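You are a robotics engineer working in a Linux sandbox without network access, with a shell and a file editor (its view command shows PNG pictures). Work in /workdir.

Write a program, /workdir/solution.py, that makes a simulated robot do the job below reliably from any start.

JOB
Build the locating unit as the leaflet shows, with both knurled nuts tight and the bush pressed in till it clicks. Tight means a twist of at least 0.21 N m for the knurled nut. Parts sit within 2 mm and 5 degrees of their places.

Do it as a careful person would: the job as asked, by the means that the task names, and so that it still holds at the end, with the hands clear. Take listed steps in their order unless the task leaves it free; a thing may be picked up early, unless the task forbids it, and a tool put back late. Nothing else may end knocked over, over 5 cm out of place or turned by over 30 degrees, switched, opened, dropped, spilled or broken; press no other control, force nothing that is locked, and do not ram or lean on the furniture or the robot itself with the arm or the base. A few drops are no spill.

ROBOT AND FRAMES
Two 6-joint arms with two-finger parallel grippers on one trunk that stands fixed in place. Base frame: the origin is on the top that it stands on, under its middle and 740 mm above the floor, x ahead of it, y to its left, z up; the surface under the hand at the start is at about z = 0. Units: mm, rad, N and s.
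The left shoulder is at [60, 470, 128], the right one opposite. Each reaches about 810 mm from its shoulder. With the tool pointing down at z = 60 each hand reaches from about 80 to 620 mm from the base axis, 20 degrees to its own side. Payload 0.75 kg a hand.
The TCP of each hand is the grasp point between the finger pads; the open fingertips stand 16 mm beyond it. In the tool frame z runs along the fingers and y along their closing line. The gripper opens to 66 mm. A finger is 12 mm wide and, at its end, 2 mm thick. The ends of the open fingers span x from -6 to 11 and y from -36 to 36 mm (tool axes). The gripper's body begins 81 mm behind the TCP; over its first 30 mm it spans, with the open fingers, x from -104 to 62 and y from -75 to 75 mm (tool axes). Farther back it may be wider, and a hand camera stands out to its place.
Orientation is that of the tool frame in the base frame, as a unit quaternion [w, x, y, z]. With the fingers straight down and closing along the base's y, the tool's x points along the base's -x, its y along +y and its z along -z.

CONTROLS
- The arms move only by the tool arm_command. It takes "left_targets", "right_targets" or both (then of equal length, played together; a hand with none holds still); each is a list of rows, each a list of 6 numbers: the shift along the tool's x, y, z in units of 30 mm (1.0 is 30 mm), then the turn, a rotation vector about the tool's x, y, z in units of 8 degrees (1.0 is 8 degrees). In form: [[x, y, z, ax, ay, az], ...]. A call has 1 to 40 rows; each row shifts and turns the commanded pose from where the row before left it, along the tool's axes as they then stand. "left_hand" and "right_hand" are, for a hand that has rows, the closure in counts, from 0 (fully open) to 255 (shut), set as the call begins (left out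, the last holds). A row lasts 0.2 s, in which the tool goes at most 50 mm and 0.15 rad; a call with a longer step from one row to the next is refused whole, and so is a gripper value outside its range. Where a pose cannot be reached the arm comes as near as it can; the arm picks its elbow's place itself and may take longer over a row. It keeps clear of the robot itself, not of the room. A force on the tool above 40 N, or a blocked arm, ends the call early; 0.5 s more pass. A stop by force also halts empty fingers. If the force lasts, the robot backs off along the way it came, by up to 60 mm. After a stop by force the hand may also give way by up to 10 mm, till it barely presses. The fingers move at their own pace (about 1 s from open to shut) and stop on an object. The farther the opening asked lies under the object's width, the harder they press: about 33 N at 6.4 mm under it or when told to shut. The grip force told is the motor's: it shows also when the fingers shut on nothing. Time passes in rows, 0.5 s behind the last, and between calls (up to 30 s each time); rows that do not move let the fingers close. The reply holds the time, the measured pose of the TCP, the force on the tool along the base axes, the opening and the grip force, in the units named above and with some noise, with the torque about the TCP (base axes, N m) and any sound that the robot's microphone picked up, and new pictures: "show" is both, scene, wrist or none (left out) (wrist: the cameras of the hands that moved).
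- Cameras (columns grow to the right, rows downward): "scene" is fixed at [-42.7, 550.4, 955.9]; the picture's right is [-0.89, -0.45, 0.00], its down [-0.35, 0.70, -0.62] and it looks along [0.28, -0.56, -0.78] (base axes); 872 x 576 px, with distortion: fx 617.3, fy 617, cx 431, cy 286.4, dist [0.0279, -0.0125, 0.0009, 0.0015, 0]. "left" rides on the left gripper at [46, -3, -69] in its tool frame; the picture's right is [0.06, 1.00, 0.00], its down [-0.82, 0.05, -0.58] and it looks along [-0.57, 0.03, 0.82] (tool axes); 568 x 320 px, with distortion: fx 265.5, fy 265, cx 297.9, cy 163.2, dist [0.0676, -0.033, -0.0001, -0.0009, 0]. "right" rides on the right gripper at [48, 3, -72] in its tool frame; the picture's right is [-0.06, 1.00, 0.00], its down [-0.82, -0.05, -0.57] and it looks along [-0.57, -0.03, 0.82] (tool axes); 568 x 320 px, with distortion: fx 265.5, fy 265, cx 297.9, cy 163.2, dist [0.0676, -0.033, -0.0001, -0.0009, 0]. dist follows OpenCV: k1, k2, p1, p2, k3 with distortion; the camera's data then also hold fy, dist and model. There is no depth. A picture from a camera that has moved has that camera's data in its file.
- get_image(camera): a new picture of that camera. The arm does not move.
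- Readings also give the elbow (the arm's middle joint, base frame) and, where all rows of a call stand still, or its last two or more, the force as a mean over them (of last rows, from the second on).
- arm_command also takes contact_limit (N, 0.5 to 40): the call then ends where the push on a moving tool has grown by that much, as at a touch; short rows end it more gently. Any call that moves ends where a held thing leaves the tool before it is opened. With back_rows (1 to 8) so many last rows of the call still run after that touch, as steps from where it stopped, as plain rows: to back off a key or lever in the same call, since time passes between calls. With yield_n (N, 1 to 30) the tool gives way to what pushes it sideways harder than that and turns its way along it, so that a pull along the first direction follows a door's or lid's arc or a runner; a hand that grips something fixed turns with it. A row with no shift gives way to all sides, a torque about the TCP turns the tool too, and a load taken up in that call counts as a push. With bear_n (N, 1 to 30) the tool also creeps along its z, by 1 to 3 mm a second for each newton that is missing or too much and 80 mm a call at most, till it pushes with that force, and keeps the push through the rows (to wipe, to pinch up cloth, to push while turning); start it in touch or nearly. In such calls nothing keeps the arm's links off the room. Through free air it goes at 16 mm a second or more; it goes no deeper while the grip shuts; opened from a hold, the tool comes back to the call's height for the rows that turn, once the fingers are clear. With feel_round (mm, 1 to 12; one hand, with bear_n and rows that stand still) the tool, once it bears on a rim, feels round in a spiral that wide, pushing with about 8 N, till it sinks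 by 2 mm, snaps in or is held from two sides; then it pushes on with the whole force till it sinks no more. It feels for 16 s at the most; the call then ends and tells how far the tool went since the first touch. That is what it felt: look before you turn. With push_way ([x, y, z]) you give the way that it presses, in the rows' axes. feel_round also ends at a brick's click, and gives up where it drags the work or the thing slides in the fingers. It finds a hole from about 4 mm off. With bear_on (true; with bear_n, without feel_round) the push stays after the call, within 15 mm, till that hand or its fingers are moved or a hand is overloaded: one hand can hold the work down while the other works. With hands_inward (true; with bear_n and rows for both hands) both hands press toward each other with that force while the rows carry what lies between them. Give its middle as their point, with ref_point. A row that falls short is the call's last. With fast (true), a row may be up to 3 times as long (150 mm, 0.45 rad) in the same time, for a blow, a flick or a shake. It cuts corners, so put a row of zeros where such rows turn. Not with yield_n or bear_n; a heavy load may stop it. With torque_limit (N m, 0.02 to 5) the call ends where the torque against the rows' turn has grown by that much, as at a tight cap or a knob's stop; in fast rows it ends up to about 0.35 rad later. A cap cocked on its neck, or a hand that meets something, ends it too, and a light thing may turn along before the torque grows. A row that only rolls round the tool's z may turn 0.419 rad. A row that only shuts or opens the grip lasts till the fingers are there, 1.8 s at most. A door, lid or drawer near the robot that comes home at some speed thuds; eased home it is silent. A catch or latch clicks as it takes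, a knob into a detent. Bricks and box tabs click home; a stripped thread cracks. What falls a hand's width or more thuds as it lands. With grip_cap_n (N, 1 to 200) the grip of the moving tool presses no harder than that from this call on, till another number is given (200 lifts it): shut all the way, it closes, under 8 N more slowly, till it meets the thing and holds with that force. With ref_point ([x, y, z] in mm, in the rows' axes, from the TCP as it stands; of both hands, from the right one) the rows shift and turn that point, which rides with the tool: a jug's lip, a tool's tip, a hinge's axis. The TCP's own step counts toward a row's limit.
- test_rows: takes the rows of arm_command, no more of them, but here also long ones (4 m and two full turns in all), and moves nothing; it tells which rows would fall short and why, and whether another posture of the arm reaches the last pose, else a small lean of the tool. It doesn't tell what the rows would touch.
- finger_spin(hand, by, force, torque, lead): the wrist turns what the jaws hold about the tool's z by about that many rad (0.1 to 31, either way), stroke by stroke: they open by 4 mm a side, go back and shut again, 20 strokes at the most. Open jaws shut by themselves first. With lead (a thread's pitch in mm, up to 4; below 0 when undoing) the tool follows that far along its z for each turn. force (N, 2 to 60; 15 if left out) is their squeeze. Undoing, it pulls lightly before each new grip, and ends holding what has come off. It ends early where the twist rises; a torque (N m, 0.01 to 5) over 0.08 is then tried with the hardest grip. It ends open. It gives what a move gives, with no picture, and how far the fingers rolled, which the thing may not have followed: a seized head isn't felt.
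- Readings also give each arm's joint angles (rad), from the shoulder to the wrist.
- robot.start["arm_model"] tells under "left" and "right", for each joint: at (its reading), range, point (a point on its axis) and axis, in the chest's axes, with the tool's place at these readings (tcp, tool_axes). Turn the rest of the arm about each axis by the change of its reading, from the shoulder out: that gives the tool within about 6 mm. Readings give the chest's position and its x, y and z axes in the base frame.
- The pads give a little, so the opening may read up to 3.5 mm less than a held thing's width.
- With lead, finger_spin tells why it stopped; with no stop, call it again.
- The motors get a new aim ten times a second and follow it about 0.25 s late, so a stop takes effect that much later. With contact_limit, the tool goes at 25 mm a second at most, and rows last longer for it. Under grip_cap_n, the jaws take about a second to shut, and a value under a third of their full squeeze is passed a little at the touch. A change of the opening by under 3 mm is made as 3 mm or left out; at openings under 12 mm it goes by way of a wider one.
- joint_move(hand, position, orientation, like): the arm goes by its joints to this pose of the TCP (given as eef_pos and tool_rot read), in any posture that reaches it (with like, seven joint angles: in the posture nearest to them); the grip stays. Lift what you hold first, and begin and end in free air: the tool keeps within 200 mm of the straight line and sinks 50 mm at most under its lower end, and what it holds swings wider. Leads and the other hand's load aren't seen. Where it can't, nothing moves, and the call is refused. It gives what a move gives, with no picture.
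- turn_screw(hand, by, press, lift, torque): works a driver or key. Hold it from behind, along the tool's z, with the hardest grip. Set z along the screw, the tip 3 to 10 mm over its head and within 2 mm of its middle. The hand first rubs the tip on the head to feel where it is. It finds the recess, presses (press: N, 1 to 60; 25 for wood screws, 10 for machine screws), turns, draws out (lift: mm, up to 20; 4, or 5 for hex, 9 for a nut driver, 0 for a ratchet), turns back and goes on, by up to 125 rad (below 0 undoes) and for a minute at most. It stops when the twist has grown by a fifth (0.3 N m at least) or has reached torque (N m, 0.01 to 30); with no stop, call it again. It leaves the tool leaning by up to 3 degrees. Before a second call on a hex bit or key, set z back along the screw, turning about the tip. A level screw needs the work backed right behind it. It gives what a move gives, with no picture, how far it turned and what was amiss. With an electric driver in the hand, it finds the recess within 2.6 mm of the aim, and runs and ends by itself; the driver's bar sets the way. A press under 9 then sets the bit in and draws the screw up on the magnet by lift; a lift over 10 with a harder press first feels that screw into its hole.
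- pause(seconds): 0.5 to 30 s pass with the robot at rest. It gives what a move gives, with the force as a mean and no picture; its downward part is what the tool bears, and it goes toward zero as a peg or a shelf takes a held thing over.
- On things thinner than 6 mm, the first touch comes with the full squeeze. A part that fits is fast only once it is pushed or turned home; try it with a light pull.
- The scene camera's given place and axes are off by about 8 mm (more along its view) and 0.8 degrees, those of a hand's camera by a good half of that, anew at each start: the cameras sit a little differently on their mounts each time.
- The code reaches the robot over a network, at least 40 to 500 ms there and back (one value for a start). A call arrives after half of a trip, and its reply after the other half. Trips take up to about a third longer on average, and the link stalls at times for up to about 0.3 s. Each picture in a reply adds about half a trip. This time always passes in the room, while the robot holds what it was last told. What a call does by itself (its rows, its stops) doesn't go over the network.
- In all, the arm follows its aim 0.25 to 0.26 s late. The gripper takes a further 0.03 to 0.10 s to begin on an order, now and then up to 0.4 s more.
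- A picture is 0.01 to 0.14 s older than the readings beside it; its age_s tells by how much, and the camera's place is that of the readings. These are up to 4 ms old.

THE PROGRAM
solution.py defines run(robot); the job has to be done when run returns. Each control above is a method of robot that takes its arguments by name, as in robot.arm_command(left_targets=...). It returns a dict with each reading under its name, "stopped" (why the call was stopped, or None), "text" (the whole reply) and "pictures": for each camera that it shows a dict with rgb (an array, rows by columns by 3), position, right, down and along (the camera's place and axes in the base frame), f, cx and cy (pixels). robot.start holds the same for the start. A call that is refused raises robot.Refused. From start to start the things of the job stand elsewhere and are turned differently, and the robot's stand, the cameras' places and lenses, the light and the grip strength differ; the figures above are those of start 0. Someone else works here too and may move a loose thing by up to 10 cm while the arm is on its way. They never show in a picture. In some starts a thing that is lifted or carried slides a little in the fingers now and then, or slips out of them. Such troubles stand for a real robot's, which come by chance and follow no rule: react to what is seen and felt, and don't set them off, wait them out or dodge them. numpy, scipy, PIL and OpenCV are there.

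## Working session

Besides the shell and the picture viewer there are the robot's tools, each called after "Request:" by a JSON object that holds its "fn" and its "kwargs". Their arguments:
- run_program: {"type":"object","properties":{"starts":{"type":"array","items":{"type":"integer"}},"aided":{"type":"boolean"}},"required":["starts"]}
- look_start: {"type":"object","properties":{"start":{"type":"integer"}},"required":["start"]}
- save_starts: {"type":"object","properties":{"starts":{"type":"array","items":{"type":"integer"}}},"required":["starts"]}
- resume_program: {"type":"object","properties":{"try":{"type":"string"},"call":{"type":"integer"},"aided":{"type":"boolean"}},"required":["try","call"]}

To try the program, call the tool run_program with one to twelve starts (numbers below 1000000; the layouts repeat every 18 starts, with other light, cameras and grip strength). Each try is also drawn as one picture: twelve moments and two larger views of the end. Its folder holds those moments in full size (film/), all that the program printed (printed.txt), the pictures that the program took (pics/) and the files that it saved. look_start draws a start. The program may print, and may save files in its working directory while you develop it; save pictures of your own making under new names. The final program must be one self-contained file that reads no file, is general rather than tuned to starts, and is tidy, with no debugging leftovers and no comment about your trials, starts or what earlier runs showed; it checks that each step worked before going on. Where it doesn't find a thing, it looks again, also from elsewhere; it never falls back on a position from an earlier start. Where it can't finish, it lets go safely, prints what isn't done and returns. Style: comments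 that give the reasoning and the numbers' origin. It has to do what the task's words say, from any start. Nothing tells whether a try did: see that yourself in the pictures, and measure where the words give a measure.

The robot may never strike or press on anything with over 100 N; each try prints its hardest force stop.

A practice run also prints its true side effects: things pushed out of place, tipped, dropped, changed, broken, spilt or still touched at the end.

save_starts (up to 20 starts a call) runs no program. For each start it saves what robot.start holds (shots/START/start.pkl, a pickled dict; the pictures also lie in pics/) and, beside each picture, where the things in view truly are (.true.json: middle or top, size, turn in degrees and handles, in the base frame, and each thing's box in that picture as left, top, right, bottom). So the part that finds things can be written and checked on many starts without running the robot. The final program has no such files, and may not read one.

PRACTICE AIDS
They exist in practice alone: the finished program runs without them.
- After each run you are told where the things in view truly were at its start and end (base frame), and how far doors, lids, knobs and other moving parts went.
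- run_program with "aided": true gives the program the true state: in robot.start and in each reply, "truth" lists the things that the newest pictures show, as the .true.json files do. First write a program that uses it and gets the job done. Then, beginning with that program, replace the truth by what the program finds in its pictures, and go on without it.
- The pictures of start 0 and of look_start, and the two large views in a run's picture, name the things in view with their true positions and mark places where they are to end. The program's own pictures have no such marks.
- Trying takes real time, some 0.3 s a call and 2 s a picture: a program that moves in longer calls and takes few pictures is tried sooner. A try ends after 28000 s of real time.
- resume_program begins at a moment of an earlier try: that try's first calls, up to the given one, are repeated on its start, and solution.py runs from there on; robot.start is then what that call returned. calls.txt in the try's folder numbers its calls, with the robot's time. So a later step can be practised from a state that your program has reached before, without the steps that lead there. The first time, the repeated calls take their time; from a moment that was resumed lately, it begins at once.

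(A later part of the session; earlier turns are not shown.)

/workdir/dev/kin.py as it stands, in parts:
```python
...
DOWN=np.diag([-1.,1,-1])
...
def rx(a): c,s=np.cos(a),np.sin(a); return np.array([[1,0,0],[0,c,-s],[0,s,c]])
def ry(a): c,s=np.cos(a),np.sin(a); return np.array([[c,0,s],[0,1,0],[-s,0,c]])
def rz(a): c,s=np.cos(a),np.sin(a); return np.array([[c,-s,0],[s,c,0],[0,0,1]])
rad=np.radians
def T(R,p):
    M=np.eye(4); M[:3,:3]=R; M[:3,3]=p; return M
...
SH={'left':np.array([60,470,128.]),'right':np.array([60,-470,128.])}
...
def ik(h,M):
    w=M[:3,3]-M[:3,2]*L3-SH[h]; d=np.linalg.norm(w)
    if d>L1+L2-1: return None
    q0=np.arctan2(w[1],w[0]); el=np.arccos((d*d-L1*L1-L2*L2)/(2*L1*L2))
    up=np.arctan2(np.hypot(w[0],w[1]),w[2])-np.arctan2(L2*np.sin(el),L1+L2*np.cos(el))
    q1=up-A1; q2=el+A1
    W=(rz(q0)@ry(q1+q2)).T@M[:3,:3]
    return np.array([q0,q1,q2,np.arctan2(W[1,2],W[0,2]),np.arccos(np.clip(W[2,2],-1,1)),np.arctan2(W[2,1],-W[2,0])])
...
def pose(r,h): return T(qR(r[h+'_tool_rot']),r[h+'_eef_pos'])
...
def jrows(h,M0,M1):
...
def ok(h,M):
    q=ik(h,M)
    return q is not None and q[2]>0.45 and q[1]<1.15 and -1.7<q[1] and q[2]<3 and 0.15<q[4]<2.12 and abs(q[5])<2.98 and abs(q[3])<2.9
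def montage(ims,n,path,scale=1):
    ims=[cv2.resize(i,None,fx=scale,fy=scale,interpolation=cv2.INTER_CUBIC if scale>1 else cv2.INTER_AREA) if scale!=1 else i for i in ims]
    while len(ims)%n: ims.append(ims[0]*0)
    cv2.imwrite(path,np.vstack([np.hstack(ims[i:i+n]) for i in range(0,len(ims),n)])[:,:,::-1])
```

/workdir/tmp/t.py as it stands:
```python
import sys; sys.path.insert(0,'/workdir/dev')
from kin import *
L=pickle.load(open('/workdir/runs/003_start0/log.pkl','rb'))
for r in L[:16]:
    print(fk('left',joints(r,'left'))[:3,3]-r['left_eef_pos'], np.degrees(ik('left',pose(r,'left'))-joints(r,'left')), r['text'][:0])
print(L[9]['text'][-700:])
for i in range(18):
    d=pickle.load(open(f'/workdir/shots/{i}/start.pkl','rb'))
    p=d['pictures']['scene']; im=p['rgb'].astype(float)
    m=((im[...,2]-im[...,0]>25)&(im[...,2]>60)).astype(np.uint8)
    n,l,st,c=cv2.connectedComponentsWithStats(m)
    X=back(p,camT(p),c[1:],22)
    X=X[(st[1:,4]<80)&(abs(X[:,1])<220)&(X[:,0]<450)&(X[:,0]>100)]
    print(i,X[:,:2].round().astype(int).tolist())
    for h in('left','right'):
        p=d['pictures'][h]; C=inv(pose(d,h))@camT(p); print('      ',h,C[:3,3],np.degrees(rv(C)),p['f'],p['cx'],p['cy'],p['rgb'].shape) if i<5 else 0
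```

```bash
cd /workdir; sed -i "s/^for r in L\[:16\]:/print(L[2].keys()); L=[r for r in L if 'left_eef_pos' in r]\nfor r in L[:8]:/; s/print(L\[9\]/print(L[4]['text'][-400:],L[5]/" tmp/t.py; python3 tmp/t.py
```

```text
dict_keys(['stopped', 'text', 'taken', 'truth', 'pictures'])
[ 0.02 -0.68  0.1 ] [ 0.03 -0.11  0.14  0.09 -0.04 -0.  ] 
[ 0.13 -0.67 -0.55] [ 0.02 -0.18  0.19  0.07 -0.11 -0.17] 
[ 0.24 -0.57  0.22] [ 0.03 -0.08  0.15  0.01 -0.05  0.07] 
[-0.04 -0.43 -0.43] [-0.   -0.07  0.06  0.1   0.03 -0.06] 
[-0.34 -0.9   0.31] [ 0.05  0.    0.06  0.09  0.09 -0.04] 
[-0.04 -0.41  0.2 ] [ 0.02 -0.51  1.05 -0.01 -0.5  -0.26] 
[-0.14 -0.35  0.01] [ 0.02 -0.03  0.06  0.04  0.   -0.09] 
[ 0.42 -0.57 -0.26] [-0.05 -0.2   0.3   0.1  -0.14 -0.2 ] 
01, 1.0, 0.002]
right_contact_force: [0.0, 1.6, 0.5]
right_wrist_torque: [-0.05, 0.1, -0.05]
right_width: 66.1
right_finger_force: 0.0
right_joint angles: [0.222, -0.246, 0.0, 1.501, 0.005, 1.894, 0.223]
right_elbow: [45.0, -473.1, 433.9]
left joints allow a turn about the tool's z of: [4.189, -1.92]
chest position: [0.0, -0.1, 128.0]
chest axes: [[1.0, 0.0, 0.0], [0.0, 1.0, 0.0], [0.0, 0.0, 1.0]] rce: 0.1
left_joint angles: [1.054, 0.958, 0.0, 0.333, -0.431, 1.6, 0.981]
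left_elbow: [198.1, 226.9, 252.1]
left hand out of reach, approached as far as the arm can: row 2 (row 2: the arm is stretched; short by 6.0 mm and 0.0 rad)
right_eef_pos: [321.8, -410.1, 326.9]
right_tool_rot: [-0.003, 0.001, 1.0, 0.002]
right_contact_force: [1.0, 0.6, 0.2]
right_wrist_torque: [-0.03, 0.06, -0.04]
right_width: 66.1
right_finger_force: 0.0
right_joint angles: [0.222, -0.246, 0.0, 1.501, 0.005, 1.894, 0.223]
right_elbow: [45.0, -473.1, 433.9]
left joints allow a turn about the tool's z of: [4.014, -2.094]
chest position: [0.0, -0.1, 128.0]
chest axes: [[1.0, 0.0, 0.0], [0.0, 1.0, 0.0], [0.0, 0.0, 1.0]]
0 [[381, -133], [298, -132], [382, 19], [299, 20]]
       left [ 44.74  -2.54 -68.45] [-28.06 -26.37  83.68] 265.5 297.9 163.2 (320, 568, 3)
       right [ 47.33   2.2  -71.82] [-26.75 -28.47  90.26] 265.5 297.9 163.2 (320, 568, 3)
1 [[393, 165], [311, 164], [393, 16], [313, 16]]
       left [ 47.17  -3.02 -71.35] [-28.15 -26.29  83.67] 265.5 297.9 163.2 (320, 568, 3)
       right [ 47.77   2.58 -71.75] [-26.84 -28.43  90.26] 265.5 297.9 163.2 (320, 568, 3)
2 [[332, 55], [252, 205]]
       left [ 47.92  -3.42 -71.24] [-28.08 -26.38  83.63] 265.5 297.9 163.2 (320, 568, 3)
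       right [ 47.77   3.38 -71.56] [-26.85 -28.67  90.25] 265.5 297.9 163.2 (320, 568, 3)
3 [[376, -121], [294, -121], [295, 31]]
       left [ 47.18  -3.39 -71.37] [-27.99 -26.33  83.6 ] 265.5 297.9 163.2 (320, 568, 3)
       right [ 46.52   2.57 -70.34] [-26.83 -28.39  90.21] 265.5 297.9 163.2 (320, 568, 3)
4 [[295, -39], [295, 113], [212, -38], [213, 114]]
       left [ 48.03  -2.03 -71.23] [-28.16 -26.36  83.75] 265.5 297.9 163.2 (320, 568, 3)
       right [ 46.73   2.98 -71.75] [-26.84 -28.37  90.29] 265.5 297.9 163.2 (320, 568, 3)
5 [[334, 195], [252, 195], [334, 41], [251, 41]]
6 [[366, -18], [284, -18], [366, 135], [284, 135]]
7 [[358, -129], [275, -128]]
8 [[270, 11], [352, -138]]
9 [[229, 32], [146, 31], [231, 182], [148, 184]]
10 [[281, -40], [198, -40], [198, 112]]
11 [[347, -58], [262, -57], [346, 101], [262, 101]]
12 [[373, -57], [370, 97], [289, 96]]
13 [[373, -133], [291, -133], [373, 20], [291, 19]]
14 [[307, 154], [222, 152], [308, -1], [223, -3]]
15 [[383, 124], [301, 126], [384, -27], [302, -28]]
16 [[341, 171], [257, 171], [342, 20], [259, 19]]
17 [[304, 145], [386, -8], [303, -8]]
```

```bash
cd /workdir; cat > dev/ex.py <<'EOF'
from kin import *
class X:
    def __init__(s,robot):
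        s.robot=robot; s.r=robot.start; s.cmd={h:pose(robot.start,h) for h in SH}; s.log=[]
    def go(s,h,M,show='none',tag='',**k):
        if not ok(h,M): print('not ok',tag,h,M[:3,3],ik(h,M)); return None
        R=jrows(h,s.cmd[h],M)
        while len(R)>36:
            r=s.robot.arm_command(**{h+'_targets':R[:30]},**k); R=R[30:]
        r=s.robot.arm_command(**{h+'_targets':R+[[0]*6]*3},show=show,**k)
        s.cmd[h]=M
        if r['stopped'] or 'reach' in r['text']: print(tag,r['stopped'],[l for l in r['text'].split('\n') if 'reach' in l]); s.cmd[h]=pose(r,h)
        r=dict(r); r['cmd']=M; r['hand']=h; r['tag']=tag; s.log.append(r); s.r=r
        return r
    def save(s): pickle.dump(s.log,open('log.pkl','wb'))
def aim(h,target,dist,yaw,lean,side=0,off=(0,0)):
    """tool pose whose camera sees target at a pixel offset; yaw: heading of the view; lean>0 fingers outward"""
    R=rz(rad(yaw))@ry(rad(-lean))@rx(rad(side))@DOWN
    d=np.array([-0.57,0,0.82])+off[0]*np.array([0,1,0])+off[1]*np.array([-0.82,0,-0.57]); d/=np.linalg.norm(d)
    return T(R,np.array(target,float)-R@(np.array([47,0,-71])+d*dist))
def truths(i):
    D={}
    for c in ['scene','left','right']:
        for t in json.load(open(f'/workdir/shots/{i}/pics/000_{c}.true.json'))['things']: D[(t['name'],tuple(t['centre']))]=t
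    out={}
    for k in sorted(D): out.setdefault(k[0],[]).append(D[k])
    return out
EOF
cat > tmp/t.py <<'EOF'
import sys; sys.path.insert(0,'/workdir/dev')
from ex import *
for i in range(18):
    t=truths(i); s=f'{i:2d} '
    for n in ['riser block','pin retainer','rest ring','bullet nose pin','parts board','green shim','leaflet']:
        if n in t:
            c=np.array(t[n][0]['centre']); s+=f"{n.split()[-1][:4]} ({c[0]:.0f},{c[1]:.0f},{t[n][0]['yaw']:.0f}) "
        else: s+='- '
    print(s, set(t)-{'riser block','pin retainer','rest ring','bullet nose pin','parts board','green shim','leaflet','blue shim','red shim','dowel','knurled nut','pin bush','thick washer','shim rest'} or '')
EOF
python3 tmp/t.py
cat > solution.py <<'EOF'
import sys; sys.path.insert(0,'/workdir/dev')
from ex import *
def run(robot):
    x=X(robot); t=truths(4)
    x.go('right',T(rz(rad(20))@DOWN,[300,-400,250]))
    L=np.array(t['leaflet'][0]['centre'])
    h='left'
    # leaflet face: foot 96 mm before the middle, rising at 63 degrees
    for row,(dx,z) in enumerate([(-72,48),(-35,120),(0,190)]):
        for dy in ([130,40,-40,-130] if row%2==0 else [-130,-40,40,130]):
            h='left' if dy>-100 else 'left'
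            M=aim(h,L*[1,1,0]+[dx,dy,z],165,0,28,off=(0,-0.3))
            x.go(h,M,'wrist',f'leaf{row}{dy}')
    x.go('left',T(DOWN,[300,200,250]))
    B=np.array([253,37,20.])
    for yaw,lean,d in [(-60,0,260),(-60,-25,240),(-90,-20,200),(-20,-20,200),(0,0,220),(40,-10,230),(60,0,260),(-120,0,220),(-170,0,250),(-90,20,260)]:
        x.go('left',aim('left',B,d,yaw,lean,off=(0,-0.3)),'wrist','base')
    x.go('left',T(DOWN,[300,300,250]))
    for n,yaws in [('riser block',[-5,-60]),('pin retainer',[-46,-136]),('green shim',[0,-90]),('blue shim',[0])]:
        for yaw in yaws:
            for lean,d in[(-20,170),(10,180)]:
                x.go('left',aim('left',t[n][0]['centre'],d,yaw,lean,off=(0,-0.3)),'wrist',n)
        x.go('left',T(DOWN,[300,300,200]))
    x.go('left',T(DOWN,[300,400,250]))
    for n in ['parts board','bullet nose pin','rest ring','pin bush','knurled nut','thick washer','dowel']:
        for yaw,lean,d in [(10,-20,260),(60,0,260),(10,15,260)] if n=='parts board' else [(40,-15,150),(60,20,150)]:
            c=np.array(t[n][0]['centre'])+[0,0,25 if n in('bullet nose pin','dowel') else 0]
            x.go('right',aim('right',c,d,yaw,lean,off=(0,-0.25)),'wrist',n)
        x.go('right',T(rz(rad(40))@DOWN,[250,-200,180]))
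    x.save()
EOF
```

```text
 0 bloc (175,-102,165) reta (317,150,-163) ring (205,-12,122) pin (317,-227,113) boar (419,-319,-79) shim (242,313,-60) -  
 1 bloc (91,143,129) reta (328,305,101) ring (449,-369,89) pin (121,33,-101) boar (369,-159,-88) shim (281,482,-79) leaf (646,146,-95)  
 2 bloc (413,294,-118) reta (146,116,77) ring (409,-359,103) pin (456,108,-69) boar (213,-196,-59) shim (335,477,-65) leaf (599,164,-95)  
 3 bloc (440,56,112) reta (244,97,4) ring (171,-94,86) pin (28,-130,-156) boar (292,-325,-92) shim (414,284,-70) leaf (609,-82,-94)  
 4 bloc (125,180,-95) reta (357,266,-46) ring (128,25,78) pin (310,-58,-101) boar (224,-246,-81) shim (330,439,-90) leaf (544,97,-92)  
 5 bloc (422,148,-103) reta (191,259,-164) ring (149,171,74) pin (205,-178,104) boar (294,-217,-85) shim (358,399,-113) leaf (573,28,-90)  
 6 bloc (414,297,159) reta (188,-77,116) ring (171,-212,-179) pin (470,-102,-72) boar (358,-197,-87) shim (453,432,-92) leaf (632,3,-86)  
 7 bloc (225,150,11) reta (448,136,-116) ring (120,10,57) pin (405,-117,10) boar (449,-296,-91) shim (272,280,-97) -  
 8 bloc (182,-8,-15) reta (222,119,-165) ring (220,-120,-2) pin (496,-288,-62) boar (365,-369,-98) shim (263,314,-113) -  
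 9 bloc (51,216,48) reta (234,309,128) ring (362,-294,-65) pin (9,-85,-129) boar (229,-167,-86) shim (302,481,-113) leaf (485,57,-86)  
10 bloc (130,194,124) reta (282,242,-34) ring (-3,117,91) pin (413,-307,-23) boar (193,-213,-99) - leaf (553,-46,-93)  {'folding rule'}
11 bloc (265,217,-26) reta (139,59,136) ring (418,105,-122) pin (162,-271,-118) boar (347,-265,-93) - leaf (591,37,-88)  {'folding rule'}
12 bloc (151,67,171) reta (105,252,36) ring (431,-23,-112) pin (507,-243,125) boar (300,-246,-70) shim (388,400,-105) leaf (602,79,-96)  
13 bloc (254,-111,-71) reta (418,113,113) ring (548,-342,135) pin (171,-232,-140) boar (385,-328,-90) shim (239,300,-84) -  
14 bloc (303,258,-172) reta (377,27,73) ring (125,-186,-59) pin (175,-72,-133) boar (331,-239,-94) shim (307,446,-118) leaf (533,68,-91)  
15 bloc (219,96,-165) reta (234,250,-77) ring (622,-138,96) pin (166,-9,-4) boar (333,-222,-100) shim (422,447,-82) leaf (538,154,-88)  
16 bloc (176,230,-149) reta (392,148,-74) ring (220,-408,168) pin (248,-10,156) boar (261,-183,-98) shim (369,472,-106) leaf (571,62,-96)  
17 bloc (329,252,108) reta (468,87,-52) ring (197,-47,1) pin (165,-96,-43) boar (420,-243,-89) shim (296,421,-77) leaf (646,33,-93)  
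```

Request:
{"fn": "run_program", "kwargs": {"starts": [4], "aided": true}}

```text
start 4: the program ran to its end; ended at 154 s after 62 calls; force stops 0; side effects: none; picture: runs/004_start4/film.png
truly, at the start (base frame, mm): riser block middle [125.0, 180.0, 15.0], turned -95.0 degrees; blue shim middle [405.0, 439.0, 23.0], turned -90.0 degrees; red shim middle [255.0, 439.0, 22.0], turned -90.0 degrees; pin retainer middle [357.0, 266.0, 7.0], turned -46.0 degrees; dowel middle [250.0, -156.0, 38.0], turned 99.0 degrees; thick washer middle [279.0, -339.0, 36.0], turned 99.0 degrees; dowel middle [259.0, -215.0, 38.0], turned 99.0 degrees; thick washer middle [205.0, -350.0, 36.0], turned 99.0 degrees; rest ring middle [128.0, 25.0, 6.0], turned 78.0 degrees; bullet nose pin middle [310.0, -58.0, 37.0], turned -101.0 degrees; knurled nut middle [174.0, -158.0, 32.0], turned 99.0 degrees; knurled nut middle [184.0, -222.0, 32.0], turned 99.0 degrees; pin bush middle [195.0, -286.0, 31.0], turned 99.0 degrees; leaflet middle [544.0, 97.0, 133.0], turned -92.0 degrees; parts board middle [224.0, -246.0, 19.0], turned -81.0 degrees; green shim middle [330.0, 439.0, 22.0], turned -90.0 degrees
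truly, at the end (base frame, mm): riser block middle [125.0, 180.0, 15.0], turned -95.0 degrees; blue shim middle [405.0, 439.0, 23.0], turned -90.0 degrees; red shim middle [255.0, 439.0, 22.0], turned -90.0 degrees; pin retainer middle [357.0, 266.0, 7.0], turned -46.0 degrees; dowel middle [250.0, -156.0, 38.0], turned 99.0 degrees; thick washer middle [279.0, -339.0, 36.0], turned 99.0 degrees; dowel middle [259.0, -215.0, 38.0], turned 99.0 degrees; thick washer middle [205.0, -350.0, 36.0], turned 99.0 degrees; rest ring middle [128.0, 25.0, 6.0], turned 78.0 degrees; bullet nose pin middle [310.0, -58.0, 37.0], turned -101.0 degrees; knurled nut middle [223.0, -171.0, 32.0], turned 93.0 degrees; knurled nut middle [184.0, -222.0, 32.0], turned 99.0 degrees; pin bush middle [195.0, -286.0, 31.0], turned 99.0 degrees; parts board middle [224.0, -246.0, 19.0], turned -81.0 degrees; green shim middle [330.0, 439.0, 22.0], turned -90.0 degrees; shim rest middle [330.0, 439.0, 10.0], turned -90.0 degrees
not ok leaf1-130 left [464.93 -33.   193.78] None
not ok leaf2-40 left [499.93  57.   263.78] None
not ok leaf2-130 left [499.93 -33.   263.78] None
not ok base left [273.7    1.14 174.05] None
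riser block None ["left hand out of reach, approached as far as the arm can: row 3 (row 3: the arm would meet the robot's body; short by 11.0 mm and 0.122 rad)"]
riser block None ["left hand out of reach, approached as far as the arm can: row 2 (row 2: the arm would meet the robot's body; short by 6.0 mm and 0.07 rad)"]
parts board None ["right hand out of reach, approached as far as the arm can: row 6 (row 6: the arm would meet the robot's body; short by 4.0 mm and 0.052 rad)"]
rest ring None ["right hand out of reach, approached as far as the arm can: row 7 (row 7: the arm would meet the robot's body; short by 16.0 mm and 0.017 rad)"]
rest ring None ["right hand out of reach, approached as far as the arm can: row 1 (row 1: the arm would meet the robot's body; short by 7.0 mm and 0.105 rad)"]
```

```bash
cd /workdir; cat > tmp/t.py <<'EOF'
import sys; sys.path.insert(0,'/workdir/dev')
from ex import *
L=pickle.load(open('runs/004_start4/log.pkl','rb'))
def ims(f): return [r['pictures'][r['hand']]['rgb'] for r in L if r['pictures'] and f(r['tag'])]
montage([i[::-1,::-1] for i in ims(lambda t:t.startswith('leaf'))],3,'tmp/a.png')
montage(ims(lambda t:t=='base'),3,'tmp/b.png')
montage(ims(lambda t:t in('riser block','pin retainer','green shim','blue shim'))[:15],3,'tmp/c.png')
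montage([r['pictures']['right']['rgb'] for r in L if r['pictures'] and r['hand']=='right'],3,'tmp/d.png')
EOF
python3 tmp/t.py
```

```text
(no output)
```

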